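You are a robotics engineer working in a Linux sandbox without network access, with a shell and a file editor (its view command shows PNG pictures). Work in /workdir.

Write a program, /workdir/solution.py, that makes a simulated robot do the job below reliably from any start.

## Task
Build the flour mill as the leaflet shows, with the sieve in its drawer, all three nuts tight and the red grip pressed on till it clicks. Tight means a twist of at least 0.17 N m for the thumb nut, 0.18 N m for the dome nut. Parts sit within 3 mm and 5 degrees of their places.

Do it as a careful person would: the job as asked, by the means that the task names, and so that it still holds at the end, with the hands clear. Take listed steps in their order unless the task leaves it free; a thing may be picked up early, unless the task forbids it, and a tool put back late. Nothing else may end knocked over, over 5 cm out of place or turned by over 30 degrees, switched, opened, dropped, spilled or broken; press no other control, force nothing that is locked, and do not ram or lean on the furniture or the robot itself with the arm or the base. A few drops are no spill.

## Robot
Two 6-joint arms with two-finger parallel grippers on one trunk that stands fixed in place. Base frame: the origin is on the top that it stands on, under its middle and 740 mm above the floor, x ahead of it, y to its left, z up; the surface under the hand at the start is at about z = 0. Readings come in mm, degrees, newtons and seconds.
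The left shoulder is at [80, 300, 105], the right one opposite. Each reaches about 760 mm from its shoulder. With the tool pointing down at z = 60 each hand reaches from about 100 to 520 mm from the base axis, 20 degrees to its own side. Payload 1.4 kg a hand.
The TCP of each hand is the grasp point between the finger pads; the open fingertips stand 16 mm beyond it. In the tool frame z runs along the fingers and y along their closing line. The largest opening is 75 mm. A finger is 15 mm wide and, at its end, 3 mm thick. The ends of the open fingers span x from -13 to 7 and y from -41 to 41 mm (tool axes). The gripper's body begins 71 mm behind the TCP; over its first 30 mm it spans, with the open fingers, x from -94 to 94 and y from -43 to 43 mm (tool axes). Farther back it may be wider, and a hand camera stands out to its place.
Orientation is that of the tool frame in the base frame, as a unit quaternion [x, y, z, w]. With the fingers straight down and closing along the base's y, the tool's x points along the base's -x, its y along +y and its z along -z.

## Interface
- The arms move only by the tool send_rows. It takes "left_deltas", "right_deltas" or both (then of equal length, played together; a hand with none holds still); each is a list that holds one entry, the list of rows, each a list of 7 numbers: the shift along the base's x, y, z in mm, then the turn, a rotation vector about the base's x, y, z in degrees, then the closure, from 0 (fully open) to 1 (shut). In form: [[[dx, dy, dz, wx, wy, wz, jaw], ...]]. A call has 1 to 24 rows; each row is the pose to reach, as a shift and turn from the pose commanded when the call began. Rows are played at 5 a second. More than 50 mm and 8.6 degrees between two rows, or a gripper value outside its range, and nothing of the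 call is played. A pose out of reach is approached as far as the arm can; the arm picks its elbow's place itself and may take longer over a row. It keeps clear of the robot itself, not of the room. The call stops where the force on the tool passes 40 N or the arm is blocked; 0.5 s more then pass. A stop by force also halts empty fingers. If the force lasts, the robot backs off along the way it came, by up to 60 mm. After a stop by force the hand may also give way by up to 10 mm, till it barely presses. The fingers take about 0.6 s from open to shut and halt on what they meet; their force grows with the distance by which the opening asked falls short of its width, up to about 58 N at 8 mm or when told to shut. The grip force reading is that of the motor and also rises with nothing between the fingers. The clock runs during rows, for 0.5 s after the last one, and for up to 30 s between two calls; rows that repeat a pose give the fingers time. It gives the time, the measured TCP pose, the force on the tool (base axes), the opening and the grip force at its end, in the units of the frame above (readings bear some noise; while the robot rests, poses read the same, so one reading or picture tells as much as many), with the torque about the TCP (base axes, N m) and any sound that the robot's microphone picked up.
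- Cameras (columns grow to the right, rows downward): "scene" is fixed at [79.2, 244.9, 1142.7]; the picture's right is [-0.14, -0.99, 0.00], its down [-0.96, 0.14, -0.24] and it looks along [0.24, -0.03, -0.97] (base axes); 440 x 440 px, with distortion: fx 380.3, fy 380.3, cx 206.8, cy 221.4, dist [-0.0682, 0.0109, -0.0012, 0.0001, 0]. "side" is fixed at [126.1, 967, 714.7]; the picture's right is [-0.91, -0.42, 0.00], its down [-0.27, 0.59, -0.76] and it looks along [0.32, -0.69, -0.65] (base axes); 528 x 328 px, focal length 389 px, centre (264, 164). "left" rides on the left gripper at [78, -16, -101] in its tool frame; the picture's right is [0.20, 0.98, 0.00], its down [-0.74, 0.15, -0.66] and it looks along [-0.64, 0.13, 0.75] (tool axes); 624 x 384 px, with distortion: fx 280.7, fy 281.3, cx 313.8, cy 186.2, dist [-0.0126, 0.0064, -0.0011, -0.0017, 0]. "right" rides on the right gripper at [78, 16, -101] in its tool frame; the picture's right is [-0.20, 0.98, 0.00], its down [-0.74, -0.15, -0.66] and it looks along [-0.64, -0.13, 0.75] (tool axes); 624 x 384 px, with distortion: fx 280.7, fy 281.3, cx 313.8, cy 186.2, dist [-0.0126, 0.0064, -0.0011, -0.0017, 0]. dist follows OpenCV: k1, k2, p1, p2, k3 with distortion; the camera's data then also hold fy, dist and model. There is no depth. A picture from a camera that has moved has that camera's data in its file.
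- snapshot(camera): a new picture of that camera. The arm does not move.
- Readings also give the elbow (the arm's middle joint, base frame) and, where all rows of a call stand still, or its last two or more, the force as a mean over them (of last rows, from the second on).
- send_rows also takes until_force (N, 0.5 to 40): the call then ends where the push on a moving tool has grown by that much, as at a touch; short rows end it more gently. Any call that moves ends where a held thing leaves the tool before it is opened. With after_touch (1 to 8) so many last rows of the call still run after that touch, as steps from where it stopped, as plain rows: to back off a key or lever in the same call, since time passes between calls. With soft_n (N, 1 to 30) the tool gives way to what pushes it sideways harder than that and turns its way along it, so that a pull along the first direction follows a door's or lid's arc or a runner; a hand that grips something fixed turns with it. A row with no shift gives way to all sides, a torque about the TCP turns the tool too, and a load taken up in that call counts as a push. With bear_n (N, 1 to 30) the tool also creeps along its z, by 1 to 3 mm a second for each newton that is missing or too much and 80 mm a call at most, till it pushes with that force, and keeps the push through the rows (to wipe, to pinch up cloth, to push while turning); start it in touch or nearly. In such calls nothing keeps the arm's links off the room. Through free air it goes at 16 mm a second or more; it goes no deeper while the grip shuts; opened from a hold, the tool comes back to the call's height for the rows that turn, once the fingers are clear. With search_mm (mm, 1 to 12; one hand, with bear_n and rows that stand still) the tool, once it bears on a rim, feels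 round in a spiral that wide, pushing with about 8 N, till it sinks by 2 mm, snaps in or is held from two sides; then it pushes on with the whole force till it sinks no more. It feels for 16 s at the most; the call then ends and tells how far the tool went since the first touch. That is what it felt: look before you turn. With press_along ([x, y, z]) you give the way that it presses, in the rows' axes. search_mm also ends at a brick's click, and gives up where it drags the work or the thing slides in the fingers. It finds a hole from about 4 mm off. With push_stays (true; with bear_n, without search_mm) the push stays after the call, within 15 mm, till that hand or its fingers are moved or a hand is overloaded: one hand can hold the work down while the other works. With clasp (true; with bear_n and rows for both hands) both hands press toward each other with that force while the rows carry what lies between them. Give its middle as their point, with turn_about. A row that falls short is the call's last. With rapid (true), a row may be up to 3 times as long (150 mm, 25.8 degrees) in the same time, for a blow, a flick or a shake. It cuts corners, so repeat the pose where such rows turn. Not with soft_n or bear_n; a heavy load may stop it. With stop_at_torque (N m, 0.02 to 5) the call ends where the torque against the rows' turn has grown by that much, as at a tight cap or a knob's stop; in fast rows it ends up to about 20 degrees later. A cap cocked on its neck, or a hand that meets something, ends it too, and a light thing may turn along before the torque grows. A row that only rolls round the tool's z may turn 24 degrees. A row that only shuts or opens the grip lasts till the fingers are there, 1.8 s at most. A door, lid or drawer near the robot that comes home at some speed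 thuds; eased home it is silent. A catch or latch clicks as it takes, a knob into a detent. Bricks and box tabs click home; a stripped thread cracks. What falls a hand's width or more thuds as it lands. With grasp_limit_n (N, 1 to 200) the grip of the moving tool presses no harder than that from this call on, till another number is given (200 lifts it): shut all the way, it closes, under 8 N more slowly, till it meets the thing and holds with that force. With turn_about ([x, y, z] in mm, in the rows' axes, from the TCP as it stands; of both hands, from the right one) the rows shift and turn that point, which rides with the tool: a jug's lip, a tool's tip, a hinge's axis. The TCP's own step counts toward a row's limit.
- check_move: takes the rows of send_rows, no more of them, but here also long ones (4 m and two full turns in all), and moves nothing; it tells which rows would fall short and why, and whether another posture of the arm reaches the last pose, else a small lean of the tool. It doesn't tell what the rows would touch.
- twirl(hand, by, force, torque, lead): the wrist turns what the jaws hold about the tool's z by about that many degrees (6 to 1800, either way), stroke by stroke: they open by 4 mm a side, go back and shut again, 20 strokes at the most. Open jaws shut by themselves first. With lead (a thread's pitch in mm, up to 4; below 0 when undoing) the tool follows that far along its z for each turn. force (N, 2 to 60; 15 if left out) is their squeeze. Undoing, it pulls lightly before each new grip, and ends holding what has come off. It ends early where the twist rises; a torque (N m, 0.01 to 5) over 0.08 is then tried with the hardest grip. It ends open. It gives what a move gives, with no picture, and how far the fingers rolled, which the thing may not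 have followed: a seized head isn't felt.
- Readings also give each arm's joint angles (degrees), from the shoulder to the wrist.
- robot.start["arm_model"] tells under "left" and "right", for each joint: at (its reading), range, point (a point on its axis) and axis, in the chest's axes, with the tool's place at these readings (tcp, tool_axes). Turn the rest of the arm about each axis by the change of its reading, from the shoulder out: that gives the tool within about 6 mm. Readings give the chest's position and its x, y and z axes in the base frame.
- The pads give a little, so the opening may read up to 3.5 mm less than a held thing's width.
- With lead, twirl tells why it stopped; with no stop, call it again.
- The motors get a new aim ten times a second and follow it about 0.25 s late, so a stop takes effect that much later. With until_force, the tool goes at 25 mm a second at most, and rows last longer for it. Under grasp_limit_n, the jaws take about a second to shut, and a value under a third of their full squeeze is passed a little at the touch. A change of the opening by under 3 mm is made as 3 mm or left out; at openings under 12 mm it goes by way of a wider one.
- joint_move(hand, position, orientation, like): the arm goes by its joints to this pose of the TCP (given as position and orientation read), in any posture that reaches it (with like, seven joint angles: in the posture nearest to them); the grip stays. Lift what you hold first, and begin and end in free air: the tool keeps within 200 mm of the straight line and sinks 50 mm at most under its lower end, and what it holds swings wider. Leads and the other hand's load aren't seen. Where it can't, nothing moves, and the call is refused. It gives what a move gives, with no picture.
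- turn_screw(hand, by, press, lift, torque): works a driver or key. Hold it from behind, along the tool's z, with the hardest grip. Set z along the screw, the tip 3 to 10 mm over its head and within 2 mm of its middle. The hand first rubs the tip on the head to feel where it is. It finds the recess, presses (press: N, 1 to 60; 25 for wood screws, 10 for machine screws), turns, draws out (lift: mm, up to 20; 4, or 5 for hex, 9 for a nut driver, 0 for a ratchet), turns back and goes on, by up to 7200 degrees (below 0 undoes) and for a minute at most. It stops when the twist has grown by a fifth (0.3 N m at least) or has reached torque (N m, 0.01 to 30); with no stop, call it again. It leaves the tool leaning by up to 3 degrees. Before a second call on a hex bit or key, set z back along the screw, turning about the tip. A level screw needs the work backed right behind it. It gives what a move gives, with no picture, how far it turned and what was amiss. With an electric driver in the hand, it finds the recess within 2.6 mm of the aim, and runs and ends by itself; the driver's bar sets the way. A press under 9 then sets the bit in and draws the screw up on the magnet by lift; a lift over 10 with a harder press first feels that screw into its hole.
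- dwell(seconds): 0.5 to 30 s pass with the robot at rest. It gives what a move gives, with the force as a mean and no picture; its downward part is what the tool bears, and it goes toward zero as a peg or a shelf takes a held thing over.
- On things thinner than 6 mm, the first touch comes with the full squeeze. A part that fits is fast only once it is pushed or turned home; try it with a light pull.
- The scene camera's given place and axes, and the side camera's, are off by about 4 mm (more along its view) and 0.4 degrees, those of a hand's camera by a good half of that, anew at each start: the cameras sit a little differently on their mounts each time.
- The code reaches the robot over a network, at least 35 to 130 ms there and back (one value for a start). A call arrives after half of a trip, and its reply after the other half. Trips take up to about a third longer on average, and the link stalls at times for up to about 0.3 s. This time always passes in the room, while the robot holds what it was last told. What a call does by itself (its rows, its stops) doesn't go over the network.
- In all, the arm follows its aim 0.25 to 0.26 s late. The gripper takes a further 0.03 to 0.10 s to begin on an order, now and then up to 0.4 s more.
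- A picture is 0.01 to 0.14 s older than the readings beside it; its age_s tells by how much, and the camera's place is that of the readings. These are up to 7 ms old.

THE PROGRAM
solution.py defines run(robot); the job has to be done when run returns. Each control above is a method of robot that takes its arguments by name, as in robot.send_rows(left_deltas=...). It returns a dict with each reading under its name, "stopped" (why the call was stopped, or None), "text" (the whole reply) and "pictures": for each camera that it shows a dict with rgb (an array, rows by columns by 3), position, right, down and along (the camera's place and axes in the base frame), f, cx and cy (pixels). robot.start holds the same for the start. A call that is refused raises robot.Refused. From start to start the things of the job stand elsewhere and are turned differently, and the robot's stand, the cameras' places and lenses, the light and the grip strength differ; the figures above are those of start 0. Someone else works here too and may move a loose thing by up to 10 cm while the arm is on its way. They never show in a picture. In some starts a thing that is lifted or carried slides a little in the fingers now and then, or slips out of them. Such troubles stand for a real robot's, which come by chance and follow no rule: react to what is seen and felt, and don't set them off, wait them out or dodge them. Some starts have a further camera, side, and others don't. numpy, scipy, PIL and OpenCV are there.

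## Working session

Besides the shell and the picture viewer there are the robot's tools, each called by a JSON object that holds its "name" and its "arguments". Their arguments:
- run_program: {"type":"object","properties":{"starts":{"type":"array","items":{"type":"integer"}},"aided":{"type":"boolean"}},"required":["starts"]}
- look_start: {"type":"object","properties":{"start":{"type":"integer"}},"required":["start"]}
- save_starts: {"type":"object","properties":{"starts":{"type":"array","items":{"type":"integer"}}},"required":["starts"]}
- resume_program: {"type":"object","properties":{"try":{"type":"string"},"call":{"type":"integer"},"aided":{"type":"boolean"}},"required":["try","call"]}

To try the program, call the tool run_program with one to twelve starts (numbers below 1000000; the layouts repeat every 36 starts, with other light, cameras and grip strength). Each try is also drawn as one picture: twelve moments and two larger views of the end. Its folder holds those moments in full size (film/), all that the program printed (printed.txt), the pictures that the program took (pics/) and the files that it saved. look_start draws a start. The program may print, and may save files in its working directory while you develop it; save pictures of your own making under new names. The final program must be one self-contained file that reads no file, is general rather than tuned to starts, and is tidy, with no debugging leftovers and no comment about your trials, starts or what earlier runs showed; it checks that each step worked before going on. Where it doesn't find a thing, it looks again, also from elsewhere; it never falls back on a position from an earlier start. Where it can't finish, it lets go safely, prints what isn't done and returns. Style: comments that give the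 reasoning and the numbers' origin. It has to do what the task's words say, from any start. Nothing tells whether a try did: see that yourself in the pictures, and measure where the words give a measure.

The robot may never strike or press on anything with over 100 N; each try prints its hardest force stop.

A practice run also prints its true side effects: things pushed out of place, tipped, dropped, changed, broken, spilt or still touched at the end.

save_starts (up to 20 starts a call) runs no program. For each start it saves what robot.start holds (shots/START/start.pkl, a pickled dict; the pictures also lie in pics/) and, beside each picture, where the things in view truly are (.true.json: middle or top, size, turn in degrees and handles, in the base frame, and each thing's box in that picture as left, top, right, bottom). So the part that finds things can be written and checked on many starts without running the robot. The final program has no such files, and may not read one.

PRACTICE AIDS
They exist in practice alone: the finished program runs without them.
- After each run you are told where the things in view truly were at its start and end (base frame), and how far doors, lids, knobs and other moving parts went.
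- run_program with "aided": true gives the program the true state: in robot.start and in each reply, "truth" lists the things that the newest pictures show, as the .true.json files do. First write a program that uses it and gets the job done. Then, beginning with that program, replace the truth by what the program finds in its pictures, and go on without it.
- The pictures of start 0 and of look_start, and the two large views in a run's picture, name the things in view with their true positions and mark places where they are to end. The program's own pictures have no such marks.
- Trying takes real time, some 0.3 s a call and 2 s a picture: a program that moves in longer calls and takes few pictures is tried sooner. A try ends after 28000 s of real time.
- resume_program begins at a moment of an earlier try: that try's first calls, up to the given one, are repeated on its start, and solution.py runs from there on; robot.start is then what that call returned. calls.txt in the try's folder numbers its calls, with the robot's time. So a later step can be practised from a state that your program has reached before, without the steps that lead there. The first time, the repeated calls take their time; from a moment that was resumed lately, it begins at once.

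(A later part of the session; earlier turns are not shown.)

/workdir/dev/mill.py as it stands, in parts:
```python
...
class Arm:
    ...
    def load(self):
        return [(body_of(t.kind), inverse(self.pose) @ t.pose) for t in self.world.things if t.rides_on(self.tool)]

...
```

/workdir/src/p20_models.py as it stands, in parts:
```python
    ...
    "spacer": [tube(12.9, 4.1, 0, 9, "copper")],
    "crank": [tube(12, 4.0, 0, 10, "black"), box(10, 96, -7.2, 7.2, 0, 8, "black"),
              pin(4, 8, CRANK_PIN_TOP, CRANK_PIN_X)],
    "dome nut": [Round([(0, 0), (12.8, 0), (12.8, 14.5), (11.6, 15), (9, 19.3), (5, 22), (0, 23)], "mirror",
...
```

```bash
cd /workdir; cat src/p70_handle.py src/p75_fetch.py src/p80_fit.py
```

```text
# ----------------------------------------------------------------------------
# Taking hold of things and carrying them.
# ----------------------------------------------------------------------------

# A hold: where the fingertips go in the thing's frame, which way the fingers lean, the width between
# them, and the least, best and greatest lean. The arm reaches the top of the mill only with the hand
# leaning outward, and a part keeps the lean it was picked with; the camera would meet the table
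# beyond some 40 degrees.
Hold = collections.namedtuple("Hold", "point yaws width leans")
HOLDS = {
    # The case is turned by its green seat, with a rod passing between the fingers.
    "case": [Hold((0, 0, 75.0), (-24, -12, 0, 12, 24, 156, 168, 180, 192, 204), 69.4, (20, 20, 20))],
    # The inner finger goes into the sieve and clamps its wall to the drawer's front.
    "drawer": [Hold((0, -65.5, 34), (0, 180), 13.0, (-10, 5, 35))],
    "sieve": [Hold((x, 0, 8), (90, -90), 2.0, (0, 15, 45)) for x in (-42.5, 42.5)]
    + [Hold((0, y, 8), (0, 180), 2.0, (0, 15, 45)) for y in (-51.5, 51.5)],
    "shaft": [Hold((0, 0, 66), (0,), 11.4, (15, 25, 55))],
    "cone": [Hold((0, 0, 1.8), (0,), 35.4, (10, 35, 45))],
    "ring": [Hold((0, 0, 19), (0,), 60.0, (10, 45, 50))],
    "hopper": [Hold((0, y, 36), (0,), 3.5, (10, 30, 45)) for y in (-42.3, 42.3)],
    "pillar": [Hold((0, 0, 57), (0,), 17.0, (10, 30, 45))],
    "bridge": [Hold((0, 0, 1.8), (0, 180), 30.0, (10, 35, 40))],
    "thumb nut": [Hold((0, 0, 2.2), (0,), 24.0, (10, 30, 40))],
    "bush": [Hold((0, 0, 9), (0,), 28.0, (10, 30, 40))],
    "spacer": [Hold((0, 0, 1.8), (0,), 26.0, (10, 30, 40))],
    "crank": [Hold((0, 0, 1.8), (0, 180, -25, 25, 155, 205), 24.0, (10, 35, 40)),
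              Hold((CRANK_PIN_X, 0, 10.5), range(0, 360, 30), 8.0, (10, 30, 45))],
    "dome nut": [Hold((0, 0, 2.5), (0,), 25.0, (10, 35, 40))],
    "grip": [Hold((0, 0, 20), (0,), 31.6, (10, 35, 45))],
}
Grasp = collections.namedtuple("Grasp", "pose width cost")  # the tool's pose in the thing's frame


def leaning(point, yaw, lean):
    """The tool's pose with the fingers leaning toward `yaw` and their lowest corner at the point's
    height, set back so that the point's plumb line runs well inside their faces."""
    axes = rz(yaw) @ ry(-lean) @ FINGERS_DOWN
    back = float(np.clip(FINGER_FRONT - lean / 8, 2.8, FINGER_FRONT))
    return pose(np.array(point, float) - heading(yaw) * back - axes @ (FINGER_FRONT, 0, FINGER_TIP), axes)


def grasps(kind):
    return [Grasp(leaning(hold.point, yaw, lean), hold.width, abs(lean - hold.leans[1]) / 10)
            for hold in HOLDS[kind] for yaw in hold.yaws for lean in range(hold.leans[0], hold.leans[2] + 1, 5)]


def spins(kind):
    """The turns about its axis that leave a thing looking the same."""
    return range(0, 360, 15) if kind in ROUND else (0, 180) if kind in ("bridge", "sieve") else (0,)


def spun(angle):
    return upright(0, 0, 0, angle)


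def lifted(T, height):
    return shifted(T, UP * height)


def opened(width, play):
    return min(FULL_OPENING, width + 2 * play)


def joint_cost(arm, poses):
    """0 for poses that the arm takes with ease, more near the ends of its joints, infinite beyond."""
    qs = [arm.joints_for(T) for T in poses]
    room = min(joint_room(q) for q in qs)
    if room < 3:
        return math.inf, qs
    return max(0, 12 - room) / 4 + (abs(qs[0][5]) + abs(qs[0][4])) / 90, qs


def gap_cost(gap):
    return math.inf if gap < 2.5 else max(0.0, 12 - gap) ** 2 / 20


def cheapest(choices, extra):
    """Of (cost, choice) pairs the one that is cheapest with extra(choice) added, which is slow to find."""
    best = (math.inf, None)
    for cost, choice in sorted(choices, key=lambda item: item[0]):
        if cost >= best[0]:
            break
        cost += extra(choice)
        if cost < best[0]:
            best = (cost, choice)
    return best


PICK_HEIGHTS = (0, 15, 35, 60)


def plan_pick(space, kind, T, grasp):
    """The cost of taking a thing at T with this grasp, and the spin at which that is."""
    choices = []
    for spin in (spins(kind) if kind in ROUND else (0,)):
        cost, qs = joint_cost(space.arm, [lifted(T @ spun(spin) @ grasp.pose, h) for h in PICK_HEIGHTS])
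        choices.append((cost, (spin, qs)))
    opening = opened(grasp.width, 8)
    cost, choice = cheapest(choices, lambda c: gap_cost(min(space.gap(q, opening, tips=False) for q in c[1])))
    return cost, choice and choice[0]


def settle(arm, goal, point, sideways, up=1.0, tries=6):
    """Bring a point of the tool to where it is at the goal pose. The joints stick and then slip by
    about a millimetre, so this takes a few pushes."""
    for attempt in range(tries):
        miss = carry(goal, point) - carry(arm.pose, point)
        askew = norm(difference(goal, arm.pose)[3:])
        landed = attempt > 1 and -2 < miss[2] < 0  # the fingertips may be on the table already
        if norm(miss[:2]) < sideways and (abs(miss[2]) < up or landed) and askew < 1.5:
            return True
        # Small turns are left alone: correcting them would set more joints slipping.
        arm.push(goal if askew > 1.0 else shifted(arm.pose, miss * (1.0 if attempt < 3 else 0.7)))
    return False


def reach_for(arm, thing, grasp, spin, heights):
    """Bring the open fingers down round a thing, measuring it again from each of the heights."""
    def goal(height=0.0):
        return lifted(thing.pose @ spun(spin) @ grasp.pose, height)

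    arm.grip(opened(grasp.width, 8))
    arm.travel(goal(heights[0]))
    for n, height in enumerate(heights):
        if n and arm.move(goal(height), step=10, until_force=14):
            raise Trouble(f"the fingers met something over the {thing.kind}")
        if not arm.world.look(arm, thing, extra=1 if n else 2):
            raise Trouble(f"the {thing.kind} is not where it was")
    settle(arm, goal(), (FINGER_FRONT, 0, FINGER_TIP), 1.2, 0.7)


def shut_on(arm, thing, grasp, spin=0):
    width = arm.grip(0)
    if abs(width - grasp.width + 1) > 4:
        raise Trouble(f"the fingers closed on {width:.0f} mm, which is not the {thing.kind}")
    thing.local = thing.local @ spun(spin)
    thing.hand_to(arm.tool)
    arm.held = thing


def pick(arm, thing, grasp, spin):
    """Take a thing up from where it stands and check that it came along."""
    world = arm.world
    reach_for(arm, thing, grasp, spin, (PICK_HEIGHTS[-1], 22, 3))
    shut_on(arm, thing, grasp, spin)
    centre_in_fingers(arm, thing, grasp)
    world.look(arm, thing, extra=0)
    arm.move(lifted(arm.pose, 30), step=10)
    thing.loosen([0.3, 0.3, 0.3, 1.0, 1.0, 0.5])
    if not world.look(arm, thing, extra=0):
        raise Trouble(f"the {thing.kind} did not come along")
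    if thing.place[2] < 28:
        arm.move(lifted(arm.pose, 35 - thing.place[2]), step=10)


def centre_in_fingers(arm, thing, grasp):
    """Shutting moves the thing to the middle between the fingers and squares it to their faces."""
    belief = thing.belief
    to_thing = adjoint(inverse(thing.local))
    free = to_thing @ np.diag([0.3, 4.0, 0.3, 3.0, 0.5, 3.0])
    belief.cov[thing.rows, thing.rows] += free @ free.T
    link = adjoint(thing.local) @ belief.link(thing, arm.tool)
    miss = difference(inverse(thing.local @ grasp.pose), np.eye(4))
    weight = np.diag(np.array([0, 1 / 0.3, 0, 1 / 0.6, 0, 0 if thing.kind in ROUND else 1 / 0.8]) ** 2)
    if thing.kind in ROUND:  # only its axis is squared, which leans in the tool's frame
        about = np.r_[0, 0, 0, np.cross(thing.local[:3, 2], (0, 1, 0))]
        weight[3, 3] = 0
        weight += np.outer(about, about) / 0.6 ** 2
    belief.learn(link, weight, weight @ miss)


def put_down(arm, thing, T):
    """Stand the held thing on the table at T."""
    world = arm.world

    def goal(height):
        return lifted(T @ inverse(thing.local), height)

    arm.travel(goal(30))
    if not world.look(arm, thing):
        raise Trouble(f"the {thing.kind} is not in the fingers")
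    arm.move(goal(4), step=8)
    arm.push(goal(0), step=3)
    arm.send(arm.line_to(lifted(arm.aim, -5), 3))
    place, yaw = thing.place, yaw_of(thing.pose)
    arm.grip(opened(arm.width, 7))
    arm.held = None
    thing.put(None, upright(*place[:2], 0, yaw), lying(thing.kind, 2, 3))
    arm.move(lifted(arm.pose, 45))
    world.look(arm, thing)
# ----------------------------------------------------------------------------
# Getting a part into the building hand, by way of a free spot if need be.
# ----------------------------------------------------------------------------


def pick_options(space, thing, choices, wanted=1):
    """Of (cost, grasp, ...) choices the cheapest that can be taken now, as (cost, spin, choice)."""
    options = []
    for choice in sorted(choices, key=lambda c: c[0]):
        if len(options) >= wanted and choice[0] >= options[wanted - 1][0]:
            break
        cost, spin = plan_pick(space, thing.kind, thing.pose, choice[1])
        if cost < math.inf:
            options = sorted(options + [(cost + choice[0], spin, choice)], key=lambda o: o[0])
    return options[:wanted]


def free_spots(world, thing, reserved):
    """(cost, pose) for places round the building arm where the thing would stand well clear of all else."""
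    arm, body = world.builder, body_of(thing.kind)
    space = Space(arm, [thing], reserved)
    for x, y in itertools.product(range(130, 490, 25), range(-525, 526, 25)):
        far = norm((x, y) - arm.origin[:2, 3])
        if not 190 < far < 560 or norm((x, y) - world.other(arm).origin[:2, 3]) < 190:
            continue
        for yaw in (0,) if thing.kind in ROUND else range(0, 360, 30):
            T = upright(x, y, 0, yaw)
            T = shifted(T, -T[:3, :3] @ body.middle * (1, 1, 0))
            gap = space.gap_of(body, T, 45.0)
            if gap < -body.reach / 3:
                break
            if gap > 12:
                yield (45 - gap) / 8 + abs(far - 330) / 100, T


def relay(world, thing, wanted, reserved=()):
    """Move a thing, with either arm, to where the building arm can take it by one of the wanted grasps."""
    kind = thing.kind
    spaces = {arm: Space(arm, [thing]) for arm in world.arms.values()}
    picks = [(cost + 3 * (arm is not world.builder), arm, grasp, spin) for arm, space in spaces.items()
             for cost, spin, (_, grasp) in pick_options(space, thing, [(g.cost / 2, g) for g in grasps(kind)], 4)]
    if not picks:
        raise Trouble(f"neither hand gets at the {kind}")

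    def extra(T):
        # A place from which none of the wanted grasps works is still of use as a step on the way.
        after = pick_options(spaces[world.builder], Standing(kind, T), [(g.cost, g) for g in wanted])
        ways = [(cost + put, arm, grasp, spin, put_spin) for cost, arm, grasp, spin in picks
                for put, put_spin in [plan_pick(spaces[arm], kind, T, grasp)]]
        best[id(T)] = min(ways, key=lambda way: way[0])
        return best[id(T)][0] + (after[0][0] if after else 40)

    def rough(T):
        """What the joints alone say of a place."""
        carrier = min(cost + joint_costs(arm, kind, T, grasp) for cost, arm, grasp, _ in picks)
        return carrier, min(40, *(g.cost + joint_costs(world.builder, kind, T, g) for g in wanted))

    best, choices = {}, []
    spots = sorted(free_spots(world, thing, reserved), key=lambda spot: spot[0])
    for cost, T in spots:
        carrier, after = rough(T)
        if carrier < math.inf:
            choices.append((cost + carrier + after, cost, T))
        if sum(c[0] < 30 for c in choices) > 40:
            break
    scored = [(cost + extra(T), n, T) for n, (_, cost, T) in enumerate(sorted(choices, key=lambda c: c[0])[:14])]
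    if not scored or min(scored)[0] == math.inf:
        raise Trouble(f"no free spot for the {kind}")
    T = min(scored)[2]
    _, arm, grasp, spin, put_spin = best[id(T)]
    world.note("relay", kind, arm.side, T[:2, 3], round(yaw_of(T)), round(180 - lean_of(grasp.pose)), round(min(scored)[0], 1))
    pick(arm, thing, grasp, spin)
    put_down(arm, thing, T @ spun(put_spin))
    return arm


Standing = collections.namedtuple("Standing", "kind pose")


def joint_costs(arm, kind, T, grasp):
    """The joints' cost of a grasp on a thing at T, with a round thing facing the arm."""
    if kind in ROUND:
        T = pose(T[:3, 3], rz(arm.radial(T[:3, 3])))
    return joint_cost(arm, [T @ grasp.pose, lifted(T @ grasp.pose, PICK_HEIGHTS[-1])])[0]
# ----------------------------------------------------------------------------
# Moving the case, and lowering parts onto it.
# ----------------------------------------------------------------------------


def shift_case(arm, grasp, goal):
    """Slide the case to the goal pose. It weighs more than a hand may lift, so the hand only takes
    half of the weight, which halves the friction."""
    world = arm.world
    case = world.the("case")
    reach_for(arm, case, grasp, 0, (60, 25, 10))
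    shut_on(arm, case, grasp)
    level = arm.aim[2, 3]
    arm.send(arm.line_to(lifted(arm.aim, 26), 10))  # the arm gives about 0.45 N for each mm
    for _ in range(4):
        miss = goal[:3, 3] - case.place
        turn = wrap(yaw_of(goal) - yaw_of(case.pose))
        if norm(miss[:2]) < 5 and abs(turn) < 3:
            break
        n = int(max(norm(miss[:2]) / 8, abs(turn) / 3)) + 1
        centre = carry(arm.read, case.local[:3, 3])
        arm.send([shifted(turned(arm.aim, UP * turn * k / n, centre), miss * (1, 1, 0) * k / n)
                  for k in [*range(1, n + 1), n]])
        case.loosen([1.5, 1.5, 1.5, 2, 2, 2 + abs(turn) / 4])
        world.look(arm, case)
    arm.send(arm.line_to(pose((*arm.read[:2, 3], level), arm.read[:3, :3]), 10))
    arm.grip(FULL_OPENING)
    arm.held = None
    case.put(None, upright(*case.place[:2], 0, yaw_of(case.pose)), lying("case", 3, 3))
    world.look(arm, case)
    arm.move(lifted(arm.pose, 60))
    world.look(arm, case)


# A seat: where a part's foot ends in the case's frame, the heights of its foot at which it meets
# something that it has to slip over or into, and how far above the seat it may be let go.
Seat = collections.namedtuple("Seat", "kind x z gates drop thread pitch on", defaults=(0, 0, 0, "case"))
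SHAFT_FOOT = 64.8
SHAFT_TOP, SHOULDER_TOP = SHAFT_FOOT + SHAFT_LENGTH, SHAFT_FOOT + 103
STACK = [
    Seat("shaft", 0, SHAFT_FOOT, (BEARING_TOP,), 0),
    Seat("cone", 0, 86.8, (SHAFT_TOP, SHOULDER_TOP), 32),
    Seat("ring", 0, DECK, (SHAFT_TOP, 81.3), 2),
    Seat("hopper", 0, 94, (SHAFT_TOP, 102), 0),
    Seat("pillar", ROD_X, DECK, (ROD_TOP,), 16),
    Seat("pillar", -ROD_X, DECK, (ROD_TOP,), 16),
    Seat("bridge", 0, 146, (SHAFT_TOP, ROD_TOP), 0),
    Seat("thumb nut", ROD_X, 156, (ROD_TOP,), 0, 6, 1.0),
    Seat("thumb nut", -ROD_X, 156, (ROD_TOP,), 0, 6, 1.0),
    Seat("bush", 0, 147, (SHAFT_TOP, SHOULDER_TOP, 156), 0),
    Seat("spacer", 0, SHOULDER_TOP, (SHAFT_TOP,), 0),
    Seat("crank", 0, SHOULDER_TOP + 9, (SHAFT_TOP,), 0),
    Seat("dome nut", 0, SHOULDER_TOP + 19, (SHAFT_TOP,), 0, 6, 1.25),
    Seat("grip", CRANK_PIN_X, 8, (CRANK_PIN_TOP,), 0, 6, 0, "crank"),
]


def plan_put(space, seat, T, grasp):
    """The cost of lowering a part to T with this grasp, and the spin and the height of letting go."""
    T, top = lifted(T, seat.thread), seat.gates[0] - seat.z - seat.thread + 16
    heights = np.r_[np.arange(top, seat.drop + 8, -16), np.arange(seat.drop, -1, -4)]
    choices = []
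    for spin in spins(seat.kind):
        cost, _ = joint_cost(space.arm, [lifted(T @ spun(spin) @ grasp.pose, h) for h in (top, heights[-1])])
        choices.append((cost, spin))
    lowest = {}

    def extra(spin):
        best, least = math.inf, 15.0
        for h in heights:
            # Seated, the fingertips are close over the part below: judge from 3 mm higher.
            q = space.arm.joints_for(lifted(T @ spun(spin) @ grasp.pose, h + 3))
            least = min(least, space.gap(q, opened(grasp.width, 3)) if q is not None else 0)
            if gap_cost(least) == math.inf:
                break
            if h <= seat.drop and gap_cost(least) + h / 6 < best:
                best, lowest[spin] = gap_cost(least) + h / 6, h
        return best

    cost, spin = cheapest(choices, extra)
    return cost, (spin, lowest.get(spin))


def lower(arm, thing, seat, spin, release):
    """Thread the held part down to its seat and let go."""
    world = arm.world
    case = world.the(seat.on)

    def goal(z):
        return case.pose @ upright(seat.x, 0, z, spin) @ inverse(thing.local)

    def height():
        return carry(inverse(case.pose), thing.place)[2]

    def look():
        thing.loosen([0.1, 0.1, 0.1, 0.3, 0.3, 0.2])
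        world.look(arm, thing, case, extra=2)
        if not world.seen[thing]:
            raise Trouble(f"the {thing.kind} is not in the fingers")

    arm.travel(goal(seat.gates[0] + 16))
    look()
    end = seat.z + seat.thread + release
    for gate in seat.gates:
        def through():
            return height() < max(gate - 4, end + 1.5)

        for attempt in range(4):
            if through():
                break
            arm.push(goal(gate + 5), step=6)
            look()
            settle(arm, goal(gate + 2.5), thing.local[:3, 3], 0.6, 1.5)
            world.note("aligned", difference(thing.pose, case.pose @ upright(seat.x, 0, gate, spin)))
            arm.send(arm.line_to(lifted(arm.aim, -10), 1.5))
            world.note("sank to", difference(thing.pose, case.pose @ upright(seat.x, 0, gate, spin)))
            if not through():
                arm.send([arm.aim] * 2, bear_n=5, search_mm=4, press_along=[0, 0, -1])
                world.note("searched", difference(thing.pose, case.pose @ upright(seat.x, 0, gate, spin)))
        if not through():
            raise Trouble(f"the {thing.kind} does not go on")
    for _ in range(2):
        arm.push(goal(end), step=4)
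    if not release:
        arm.send(arm.line_to(lifted(arm.aim, -5), 3))
    look()
    world.note("end", difference(thing.pose, case.pose @ upright(seat.x, 0, end, spin)))
    arm.grip(opened(arm.width, 4))
    arm.held = None
    thing.put(case, upright(seat.x, 0, seat.z + seat.thread, spin), [0.2, 0.2, 1.5, 0.2, 0.2, 0 if thing.kind in ROUND else 1.5])
    arm.move(lifted(arm.pose, 12))
    world.look(arm, thing, case)
    world.note("seated", difference(thing.local, upright(seat.x, 0, seat.z, spin)))
    arm.move(lifted(arm.pose, max(25, seat.gates[0] - end)))
```

```bash
cd /workdir; cat src/p85_screw.py src/p87_crank.py dev/h.py dev/x1.py dev/last.sh dev/brief.sh dev/mo.py dev/fv.py; grep -n "def watchdog" -A12 dev/k.py
```

```text
# ----------------------------------------------------------------------------
# Nuts. The hand can't point straight down at the top of the mill, so the whole
# arm swings the leaning fingers about the thread, stroke by stroke.
# ----------------------------------------------------------------------------

NUT_HOLD = 3.5  # the fingertips stay this far over the nut's foot, clear of what it is screwed down on
NUT_PLAY = 6.0  # on the way back each finger stands off by this much
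SNUG, TIGHT = 0.11, 0.24  # N m: the first firm rise, and a third over the twist that is asked for
FINGER_TIGHT = 36  # degrees from snug to where the fingers slip on the nut, at about 0.35 N m


def plan_stroke(space, kind, T):
    """The grasp and the first and last spin of the longest clockwise stroke round a nut at T."""
    best = (None, 0, 0)
    opening = opened(HOLDS[kind][0].width, NUT_PLAY)
    facing = round(space.arm.radial(T[:3, 3]) - yaw_of(T))
    for lean in (30, 35, 25, 40, 45):
        grasp, first = leaning((0, 0, NUT_HOLD), 0, lean), None
        for spin in range(facing + 80, facing - 85, -5):
            qs = [space.arm.joints_for(lifted(T @ spun(spin) @ grasp, h)) for h in (-8, 3, 12)]
            if min(map(joint_room, qs)) < 5 or space.gap(qs[1], opening, enough=8) < 4:
                first = None
                continue
            first = spin if first is None else first
            if first - spin > best[1] - best[2]:
                best = (grasp, first, spin)
    return best


class Spanner:
    """One arm's strokes on one nut."""

    def __init__(self, arm, nut):
        self.arm, self.nut = arm, nut
        self.grasp, self.first, self.last = plan_stroke(Space(arm, [nut]), nut.kind, nut.pose)
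        if self.first - self.last < 40:
            raise Trouble(f"no room to turn the {nut.kind}")
        self.width = HOLDS[nut.kind][0].width
        self.open = opened(self.width, NUT_PLAY)

    def goal(self, spin, height=0.0):
        return lifted(self.nut.pose @ spun(spin) @ self.grasp, height)

    def spin(self):
        return self.first + wrap(yaw_of(inverse(self.nut.pose) @ self.arm.pose @ inverse(self.grasp)) - self.first)

    def arc(self, start, end, height=0.0):
        """Rows of up to 20 degrees; the last is repeated, as rapid rows cut corners."""
        spins = np.linspace(start, end, int(abs(end - start) / 20.01) + 2)[1:]
        return [self.arm.aim_for(self.goal(spin, height)) for spin in (*spins, end)]

    def line_up(self):
        if not self.arm.world.look(self.arm, self.nut):
            raise Trouble(f"the {self.nut.kind} is not on its thread")
        settle(self.arm, self.goal(self.first), (FINGER_FRONT, 0, FINGER_TIP), 2.2, 1.6, tries=2)

    def spin_down(self, press):
        """A quick stroke and back, for a nut that runs freely."""
        forth, back = [self.arm.aim] + self.arc(self.first, self.last, -press), self.arc(self.last, self.first)
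        back.insert(0, forth[-1])
        return self.arm.send(forth + back, [0] * len(forth) + [self.open] * len(back), rapid=True)

    def twist(self, by, torque=None):
        """Grip and turn till the torque is met; tells the turn made and whether it was."""
        arm, start = self.arm, self.spin()
        if abs(arm.grip(0) - self.width + 1) > 3:
            raise Trouble(f"the fingers missed the {self.nut.kind}")
        if torque:
            stopped = arm.send(self.arc(start, start - by), rapid=True, stop_at_torque=torque)
        else:
            stopped = arm.send([arm.aim_for(self.goal(start - turn)) for turn in np.linspace(0, by, 9)])
        arm.world.note("torque", np.round(arm.torque, 2).tolist())
        end = self.spin()
        back = [arm.aim] + self.arc(end, self.first)
        arm.send(back, [self.open] * len(back), rapid=True)
        return start - end, "torque" in (stopped or "")


def screw_down(arm, nut, seat):
    """Run a nut that sits on its thread down to its seat and tighten it."""
    spanner = Spanner(arm, nut)
    stroke = spanner.first - spanner.last
    arm.world.note("stroke", round(180 - lean_of(spanner.grasp)), spanner.first, spanner.last)

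    def sink(turn):
        nut.local = lifted(nut.local, -turn / 360 * seat.pitch)
        nut.loosen([0, 0, 0.25, 0, 0, 0])

    arm.grip(spanner.open)
    arm.travel(spanner.goal(spanner.first, 25))
    arm.world.look(arm, nut)
    arm.move(spanner.goal(spanner.first), step=8)
    for n in range(int(16 * 360 / stroke)):
        left = nut.local[2, 3] - seat.z
        if n % 3 == 0 or left < 1.8:
            spanner.line_up()
            left = nut.local[2, 3] - seat.z
        arm.world.note("left", round(left, 2))
        # The pictures give the height to half a millimetre; within that of the seat, go by feel.
        if left > 0.8 + stroke / 360 * seat.pitch:
            spanner.spin_down(6 if n < 3 else 0)  # some 3 N of push, till the thread has caught
            sink(stroke)
            continue
        turn, snug = spanner.twist(stroke, SNUG)
        arm.world.note("twist", round(turn), snug)
        sink(turn)
        if snug:
            spanner.twist(FINGER_TIGHT)
            turn, tight = spanner.twist(20, TIGHT)
            arm.world.note("check", round(turn), tight)
            if tight and turn < 8:
                arm.move(lifted(arm.pose, 30))
                return
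    raise Trouble(f"the {nut.kind} does not get tight")
# ----------------------------------------------------------------------------
# The crank. The shaft turns along with the dome nut, so the other hand holds
# the crank's pin meanwhile.
# ----------------------------------------------------------------------------


def steadying(world, T):
    """(cost, grasp) choices for the helping hand on the pin of a crank at T, judged by the joints and
    by how far round the shaft the hand stays from the building arm."""
    helper = world.other(world.builder)
    for lean, yaw in itertools.product(range(35, 80, 10), range(0, 360, 15)):
        point = np.array([CRANK_PIN_X, 0, 11]) + heading(yaw) * lean / 12  # a flat hand takes it deeper
        grasp = Grasp(leaning(point, yaw, lean), 8.0, 0)
        cost, _ = joint_cost(helper, [lifted(T @ grasp.pose, h) for h in (0, 45)])
        palm = carry(T @ grasp.pose, (0, 0, -130)) - T[:3, 3]
        apart = abs(wrap(bearing(palm) - bearing(world.builder.origin[:3, 3] - T[:3, 3])))
        if cost < math.inf:
            yield cost + max(0, 125 - apart) / 8 + lean / 40, grasp


def steady_crank(world):
    helper, crank = world.other(world.builder), world.the("crank")
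    space = Space(helper, [crank])

    def extra(grasp):
        return gap_cost(min(space.gap(helper.joints_for(lifted(crank.pose @ grasp.pose, h)), 24) for h in (0, 20, 45)))

    cost, grasp = cheapest(steadying(world, crank.pose), extra)
    if grasp is None:
        raise Trouble("the other hand can't get at the crank")
    world.note("steady", cost, round(180 - lean_of(grasp.pose)), round(yaw_of(crank.pose @ grasp.pose)))
    reach_for(helper, crank, grasp, 0, (45, 20, 8))
    if not 4 < helper.grip(0) < 11:
        raise Trouble("the fingers missed the crank's pin")
"""dev harness: logging, overlays, truth, checkpoints"""
import sys,os,time,pickle,json,traceback,glob
sys.path.insert(0,'/workdir/dev')
import mill; from mill import *
from k import watchdog
np.set_printoptions(precision=1,suppress=True,linewidth=170)
KIND={'mill case':'case','flour drawer':'drawer','flour sieve':'sieve','mill shaft':'shaft','grinding cone':'cone','grinding ring':'ring','mill hopper':'hopper','bridge bar':'bridge','bearing bush':'bush','copper spacer':'spacer','crank grip':'grip'}
LOG=[None]; N=[0]; T0=time.time()
def log(*a):
    if LOG[0] is None: LOG[0]=open('log.txt','w')
    print(*a,file=LOG[0],flush=True)
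def tpose(t):
    k=KIND.get(t['name'],t['name']); T=upright(t['centre'][0],t['centre'][1],t['foot_top_z'][0],t['yaw'])
    if k=='drawer': T=T@pose((0,20,0))
    if k=='crank': T=T@pose((-42,0,0))
    return k,T
def from_truth(w,things,grip=None,sig=2.0):
    seen={}
    for t in things:
        k,T=tpose(t)
        if k not in SHAPES: continue
        th=w.all(k)[seen.get(k,0)]; seen[k]=seen.get(k,0)+1; th.put(None,T,lying(k,sig,2)); th.known=True
    s=w.the('shaft').place; ps=sorted((p.place for p in w.all('pillar')),key=lambda p:norm(p-s))
    r=w.the('rack'); r.put(None,upright(ps[0][0],ps[0][1],0,bearing(s-ps[1])-90),lying('rack',sig,2)); r.known=True
    if grip: g=w.the('grip'); g.put(None,upright(*grip),lying('grip',4,0)); g.known=True
def overlay(w,pic,eye,res,z=2):
    im=cv2.resize(pic.rgb[:,:,::-1],None,fx=z,fy=z,interpolation=cv2.INTER_CUBIC)
    for t,ok in res.items():
        if ok is None: continue
        s=Sight(pic,eye,t.solids,t.pose,w.hiders(t))
        for u in s.pixels(s.points): cv2.circle(im,tuple(np.round((u+.5)*z-.5).astype(int)),0 if ok else 1,(255,255,0) if ok else (255,0,255),-1)
    return im[::-1,::-1].copy()
class Tap:
    """wraps robot: numbers and logs calls"""
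    def __init__(s,robot): s.robot=robot; s.start=robot.start; s.Refused=robot.Refused; s.last=robot.start
    def __getattr__(s,name):
        def f(**k):
            N[0]+=1; t0=time.time()
            try: r=getattr(s.robot,name)(**k)
            except s.Refused as e: log(N[0],name,'REFUSED',e); raise
            if 'truth' in r: s.truth=r['truth']
            if name=='snapshot':
                c=k['camera']; os.makedirs('raw',exist_ok=True); pickle.dump({a:b for a,b in r['pictures'][c].items() if a!='rgb'},open(f'raw/{N[0]:04d}_{c}.pkl','wb')); cv2.imwrite(f'raw/{N[0]:04d}_{c}.png',r['pictures'][c]['rgb'][:,:,::-1],[cv2.IMWRITE_PNG_COMPRESSION,1])
            if name=='send_rows':
                h=[x for x in k if x.endswith('_deltas')][0]; rows=k[h][0]; h=h[:-7]
                odd=[l for l in r['text'].split('\n') if not l.startswith(('left_','right_','time','chest','left joints','right joints','truth'))]
                log(N[0],f"t={r['time']:.1f} r{time.time()-t0:.1f}",h[0],len(rows),'d',np.array(rows[-1][:6]),'j%.2f'%rows[-1][6],{a:b for a,b in k.items() if not a.endswith('_deltas')} or '','got',np.array(r[h+'_position'])-s.last[h+'_position'],turn_vector(read_pose(r,h)[:3,:3]@read_pose(s.last,h)[:3,:3].T),'z',r[h+'_position'][2],'w',r[h+'_gripper_width'],r[h+'_grasp_force'],'F',np.array(r.get(h+'_mean force',r[h+'_wrist_force'])),'M',r[h+'_ft_torque'],odd or '',r['stopped'] or '')
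            elif name!='snapshot': log(N[0],name,{a:b for a,b in k.items() if not a.endswith('_deltas')},[l for l in r['text'].split('\n') if not l.startswith(('left_','right_','time','chest','left joints','right joints','truth'))])
            if 'time' in r: s.last=r
            return r
        return f
FITS=[]
def log_fit(self,picture,eye,thing,found,wide):
    link=self.belief.link(thing,eye)
    with open('fits.pkl','ab') as f: pickle.dump(dict(n=N[0],lens=(picture.focal,picture.centre,picture.dist),table=picture.table,eye=eye.pose,kind=thing.kind,T=thing.pose,cov=link@self.belief.cov@link.T,nudge=found.nudge,edge=found.edge,fill=found.fill,good=found.good,wide=wide,others=[(t.kind,t.pose) for t in self.things if t.known and t is not thing],hands=[(a.width,a.pose) for a in self.arms.values()]),f)
    FITS.append(f"{thing.kind}{' WIDE' if wide else ''}{'' if found.good else ' BAD'} n{found.count} e{found.edge:.2f} f{-1 if found.fill is None else found.fill:.2f} s{found.surprise:.0f} d{norm(found.nudge[:3]):.1f}")
World.log_fit=log_fit
_look=World.look; _snap=World.snapshot
def snap(self,arm): self.lastpic=_snap(self,arm); return self.lastpic
def look(self,arm,*wanted,**k):
    FITS.clear(); t=time.time(); res=_look(self,arm,*wanted,**k)
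    log(N[0],'look',f'{time.time()-t:.1f}s',' | '.join(FITS))
    if SAVE[0]: os.makedirs('ov',exist_ok=True); cv2.imwrite(f'ov/{N[0]:04d}.jpg',overlay(self,self.lastpic,arm.eye.pose,self.seen),[1,88])
    return res
SAVE=[True]
World.look=look; World.snapshot=snap
def checkpoint(obj,w,name):
    r,p=w.robot,getattr(w,'lastpic',None); w.robot=None; w.lastpic=None
    pickle.dump((N[0],obj),open(f'ck_{name}.pkl','wb')); w.robot=r; log('== checkpoint',name,'call',N[0],f'real {time.time()-T0:.0f}s')
def restore(path,robot):
    watchdog(1500); N[0],w=pickle.load(open(path,'rb')); w.robot=Tap(robot)
    for t in w.things: t.solids=SHAPES[t.kind]
    return w.robot,w

def versus(w,*kinds):
    """estimate against truth for things in the newest pictures"""
    for t in getattr(w.robot,'truth',[]):
        k,T=tpose(t)
        if k in kinds:
            th=min(w.all(k),key=lambda x:norm(x.place-T[:3,3])); log('   truth',k,t['centre'],t['foot_top_z'],'yaw',t['yaw'],'tilt',t.get('tilt'),'| est',th.place,'yaw %.1f lean %.1f'%(yaw_of(th.pose),lean_of(th.pose)))
World.note=lambda self,*a: log('  *',*a)

def refind(w,t):
    """dev: take the thing's place from the truth"""
    w.robot.snapshot(camera='scene'); L=[tpose(x) for x in w.robot.truth]; others=[o for o in w.all(t.kind) if o is not t]
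    L=[T for k,T in L if k==t.kind and all(norm(o.place-T[:3,3])>10 for o in others)]
    t.put(None,L[0],lying(t.kind,2,2)); t.known=True; log('refound',t.kind,t.place)
def fetch(w,a,t,g):
    for i in range(2):
        c,spin=plan_pick(Space(a,[t]),t.kind,t.pose,g)
        try: return pick(a,t,g,spin)
        except Trouble as e: log('TROUBLE',e); a.move(lifted(a.pose,60)); refind(w,t)
    raise Trouble('fetch')
def sync(w,robot):
    for s,a in w.arms.items():
        a.note(read_pose(robot.start,s)); a.aim=a.read; a.width=a.opening=robot.start[s+'_gripper_width']
def tr(w,name,near=None):
    L=[t for t in w.robot.truth if t['name']==name]
    return min(L,key=lambda t:-t['centre'][2]) if L else None
from h import *
import h
def setup(robot,grip=None):
    watchdog(900)
    R=Tap(robot); w=World(R); from_truth(w,robot.start['truth']['things'] if isinstance(robot.start['truth'],dict) else robot.start['truth'],grip)
    for s,a in w.arms.items(): w.set_mount(a,Picture(R.start['pictures'][s]))
    return R,w
def take(w,a,t):
    sp=Space(a,[t]); best=min(((plan_pick(sp,t.kind,t.pose,g),g) for g in grasps(t.kind)),key=lambda x:x[0][0]+x[1].cost)
    (c,spin),g=best; log('pick',t.kind,c,spin,g.cost); pick(a,t,g,spin); return g

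def plan(w,a,t,seat):
    t0=time.time(); case=w.the('case'); sp=Space(a,[t]); T=case.pose@upright(seat.x,0,seat.z); out=[]
    for g in grasps(t.kind):
        c1,spin=plan_pick(sp,t.kind,t.pose,g)
        if c1==math.inf: continue
        c2,put=plan_put(sp,seat,T,g); out.append((c1+c2+g.cost,c1,c2,g,spin,put))
    b=min(out,key=lambda x:x[0]); log('plan',t.kind,np.array(b[:3]),'lean',round(180-lean_of(b[3].pose)),b[4:],f'{time.time()-t0:.1f}s'); return b[3:]
def do(w,a,seat):
    case=w.the('case'); t=next(t for t in w.all(seat.kind) if not t.rides_on(case))
    g,spin,put=plan(w,a,t,seat); pick(a,t,g,spin); lower(a,t,seat,*put); versus(w,t.kind,'case')
#!/bin/bash
d=$(ls -d /workdir/runs/* | tail -1); echo $d; sed -E 's/ +/ /g; s/\[ /[/g; s/ \]/]/g' $d/log.txt | cut -c1-${1:-230}; tail -5 $d/printed.txt | cut -c1-300; date
#!/bin/bash
/workdir/dev/last.sh ${1:-200} | grep -vE '^[0-9]+ t=' 
"""mo.py run cols scale n1 n2 ... -> tmp/m.png montage of overlays (ov/) ; prefix r for raw pics"""
import sys,glob,cv2; sys.path.insert(0,'/workdir/tmp')
from mont import montage
d=sorted(glob.glob('/workdir/runs/*'))[-1] if sys.argv[1]=='-' else glob.glob(f'/workdir/runs/{sys.argv[1]}*')[0]
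cols=int(sys.argv[2]); sc=float(sys.argv[3]); ims=[]; L=sys.argv[4:]
for n in L:
    if n[0]=='r':
        f=glob.glob(f'{d}/pics/{int(n[1:]):03d}_*.png')[0]; im=cv2.imread(f); im=cv2.resize(im,None,fx=2,fy=2,interpolation=cv2.INTER_CUBIC)
        if 'left' in f or 'right' in f: im=im[::-1,::-1]
    else: im=cv2.imread(f'{d}/ov/{int(n):04d}.jpg')
    ims.append(cv2.resize(im,None,fx=sc,fy=sc,interpolation=cv2.INTER_AREA))
cv2.imwrite('/workdir/tmp/m.png',montage(ims,cols,L))
"""fv.py run n:kind ... -> refit offline, crop views with per-point scores in tmp/m.png"""
from h import *
sys.path.insert(0,'/workdir/tmp')
from mont import montage
def rundir(r): return sorted(glob.glob('/workdir/runs/*'))[-1] if r=='-' else sorted(glob.glob(f'/workdir/runs/{r}*'))[0]
def records(d):
    L=[]
    with open(d+'/fits.pkl','rb') as f:
        while True:
            try: L.append(pickle.load(f))
            except EOFError: return L
def picture(d,r):
    f=glob.glob(f"{d}/raw/{r['n']:04d}_*.png")[0]; F,c,dist=r['lens']
    p=Picture(dict(rgb=cv2.imread(f)[:,:,::-1],right=(1,0,0),down=(0,1,0),along=(0,0,1),position=(0,0,0),f=F[0],fy=F[1],cx=c[0],cy=c[1],dist=dist)); p.table=r['table']; p.flip='scene' not in f and 'side' not in f; return p
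def others(r): return [(SHAPES[k],T) for k,T in r['others']]+[([s for s in hand_solids(round(w,1)) if s.reach],T) for w,T in r['hands']]
def refit(d,r,p=None,extra=0):
    p=p or picture(d,r); return p,fit(p,r['eye'],SHAPES[r['kind']],r['T'],others(r),r['cov']+extra,np.random.default_rng(0))
def view(p,r,F,size=500):
    s=Sight(p,r['eye'],SHAPES[r['kind']],nudged(r['T'],F.nudge),others(r)); u=s.pixels(s.points)
    off,clear=p.nearest_edges(u,s.normals,2.0); sc=clear*np.exp(-.5*(off/.8)**2)
    c=(u.min(0)+u.max(0))/2; z=min(8,size/(np.ptp(u,axis=0).max()+16)); sg=-1 if p.flip else 1
    M=np.array([[sg*z,0,size/2-sg*z*c[0]],[0,sg*z,size/2-sg*z*c[1]]]); im=cv2.warpAffine(p.rgb[:,:,::-1].copy(),M,(size,size),flags=cv2.INTER_CUBIC)
    for q,k in zip(u@M[:,:2].T+M[:,2],sc): cv2.circle(im,tuple(np.round(q).astype(int)),1,(0,255,0) if k>.5 else (0,255,255) if k>.25 else (255,0,255),-1)
    return im
if __name__=='__main__':
    d=rundir(sys.argv[1]); L=records(d); ims=[];names=[]
    for a in sys.argv[2:]:
        n,k=a.split(':'); r=next(r for r in L if r['n']==int(n) and r['kind'].startswith(k)); p,F=refit(d,r)
        print(a,'e%.2f'%F.edge,F.fill,F.count,F.nudge,'sig',np.sqrt(np.diag(r['cov'])),F.good); ims.append(view(p,r,F)); names.append(a+' %.2f'%F.edge)
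    cv2.imwrite('/workdir/tmp/m.png',montage(ims,min(3,len(ims)),names))
80:def watchdog(sec):
81-    import threading, os, sys, signal
82-    def boom(*a): raise TimeoutError('watchdog')
83-    try: signal.signal(signal.SIGALRM,boom); signal.alarm(int(sec))
84-    except ValueError: print('no signal')
85-    def die(): print('WATCHDOG',flush=True); os._exit(3)
86-    t=threading.Timer(sec+20,die); t.daemon=True; t.start()
```

```bash
cd /workdir; export PYTHONPATH=$PYTHONPATH:/workdir/tmp:/workdir/dev:/workdir/src OMP_NUM_THREADS=1
sed -i 's/box(10, 96, -7.2, 7.2, 0, 8, "black"),/box(10, 96, -7.2, 7.2, 0, 10, "black"),/; s/pin(4, 8, CRANK_PIN_TOP, CRANK_PIN_X)\]/pin(4, 10, CRANK_PIN_TOP, CRANK_PIN_X)]/' src/p20_models.py
sed -i 's/Hold((CRANK_PIN_X, 0, 10.5)/Hold((CRANK_PIN_X, 0, 12.0)/' src/p70_handle.py
sed -i 's/Seat("grip", CRANK_PIN_X, 8,/Seat("grip", CRANK_PIN_X, 10,/; s/(SHAFT_TOP,), 0, 6, 1.25)/(SHAFT_TOP,), 0, 9.5, 1.25)/' src/p80_fit.py
sed -i 's/CRANK_PIN_X, 0, 11\])/CRANK_PIN_X, 0, 12.5])/' src/p87_crank.py
python dev/build.py; python - <<'E'
import json
for t in json.load(open('/workdir/shots/0/pics/000_scene.true.json')) if __import__('os').path.exists('/workdir/shots/0/pics/000_scene.true.json') else []: print(t)
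E
ls shots/0 shots/0/pics; python dev/fv.py 031 740:crank; dev/brief.sh
```

```text
time_s
things
shots/0:
pics
start.pkl

shots/0/pics:
000_left.json
000_left.png
000_left.true.json
000_right.json
000_right.png
000_right.true.json
000_scene.json
000_scene.png
000_scene.true.json
000_side.json
000_side.png
000_side.true.json
740:crank e0.58 0.6566733866930008 299 [-1.1  6.1 -1.2 -0.4 -0.2 -0.4] sig [1.2 2.3 1.4 0.4 0.3 0.6] True
/workdir/runs/031_start0
734 look 1.3s bridge n185 e0.55 f0.70 s2 d0.6 | crank n101 e0.68 f0.54 s6 d2.6 | dome nut n116 e0.44 f-1.00 s4 d1.7
 * steady 2.5796097470018347 65 -118
738 look 1.0s crank n164 e0.63 f0.56 s11 d14.9 | dome nut n45 e0.65 f-1.00 s2 d1.6
740 look 0.9s crank BAD n318 e0.36 f0.62 s4 d1.0 | thumb nut n126 e0.77 f0.71 s8 d3.2
    reach_for(helper, crank, grasp, 0, (45, 20, 8))
    ~~~~~~~~~^^^^^^^^^^^^^^^^^^^^^^^^^^^^^^^^^^^^^^
  File "/workdir/dev/mill.py", line 1365, in reach_for
    raise Trouble(f"the {thing.kind} is not where it was")
mill.Trouble: the crank is not where it was
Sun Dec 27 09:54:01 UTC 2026
```

{"name": "resume_program", "arguments": {"try": "027_start0", "call": 732, "aided": true}}

```text
start 0: the program ran to its end; ended at 1207 s after 42 calls; force stops 0; side effects: ml crank is still touched; picture: runs/032_start0/film.png
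truly, at the start (base frame, mm): mill case middle [398.0, 226.0, 85.0], turned -91.0 degrees; flour drawer middle [185.0, 432.0, 24.0], turned 13.0 degrees; flour sieve middle [353.0, 386.0, 10.0], turned 175.0 degrees; mill shaft middle [480.0, 94.0, 72.0], turned -89.0 degrees; grinding cone middle [227.0, 244.0, 13.0], turned 120.0 degrees; grinding ring middle [264.0, 83.0, 14.0], turned 20.0 degrees; mill hopper middle [476.0, -16.0, 23.0], turned -91.0 degrees; pillar middle [368.0, 91.0, 41.0], turned -89.0 degrees; pillar middle [424.0, 93.0, 41.0], turned -89.0 degrees; bridge bar middle [390.0, 584.0, 5.0], turned 3.0 degrees; bearing bush middle [154.0, 114.0, 9.0], turned 124.0 degrees; copper spacer middle [450.0, -101.0, 5.0], turned -49.0 degrees; crank middle [607.0, 546.0, 12.0], turned 104.0 degrees; thumb nut middle [309.0, 2.0, 6.0], turned -82.0 degrees; thumb nut middle [372.0, -57.0, 6.0], turned -23.0 degrees; dome nut middle [208.0, -104.0, 12.0], turned -16.0 degrees
truly, at the end (base frame, mm): mill case middle [376.0, 239.0, 85.0], turned -52.0 degrees; flour drawer middle [185.0, 432.0, 24.0], turned 13.0 degrees; flour sieve middle [345.0, 395.0, 10.0], turned 172.0 degrees; mill shaft middle [377.0, 239.0, 133.0], turned -88.0 degrees; grinding cone middle [376.0, 239.0, 100.0], turned 90.0 degrees; grinding ring middle [377.0, 238.0, 88.0], turned 115.0 degrees; mill hopper middle [377.0, 239.0, 117.0], turned -81.0 degrees; pillar middle [411.0, 195.0, 110.0], turned -79.0 degrees; pillar middle [342.0, 283.0, 110.0], turned -84.0 degrees; bridge bar middle [377.0, 239.0, 151.0], turned -52.0 degrees; bearing bush middle [377.0, 238.0, 156.0], turned -128.0 degrees; copper spacer middle [377.0, 238.0, 173.0], turned -25.0 degrees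; crank middle [416.0, 222.0, 184.0], turned -23.0 degrees; thumb nut middle [411.0, 195.0, 162.0], turned -55.0 degrees; thumb nut middle [342.0, 283.0, 162.0], turned 13.0 degrees; dome nut middle [378.0, 238.0, 205.0], turned 160.0 degrees
```

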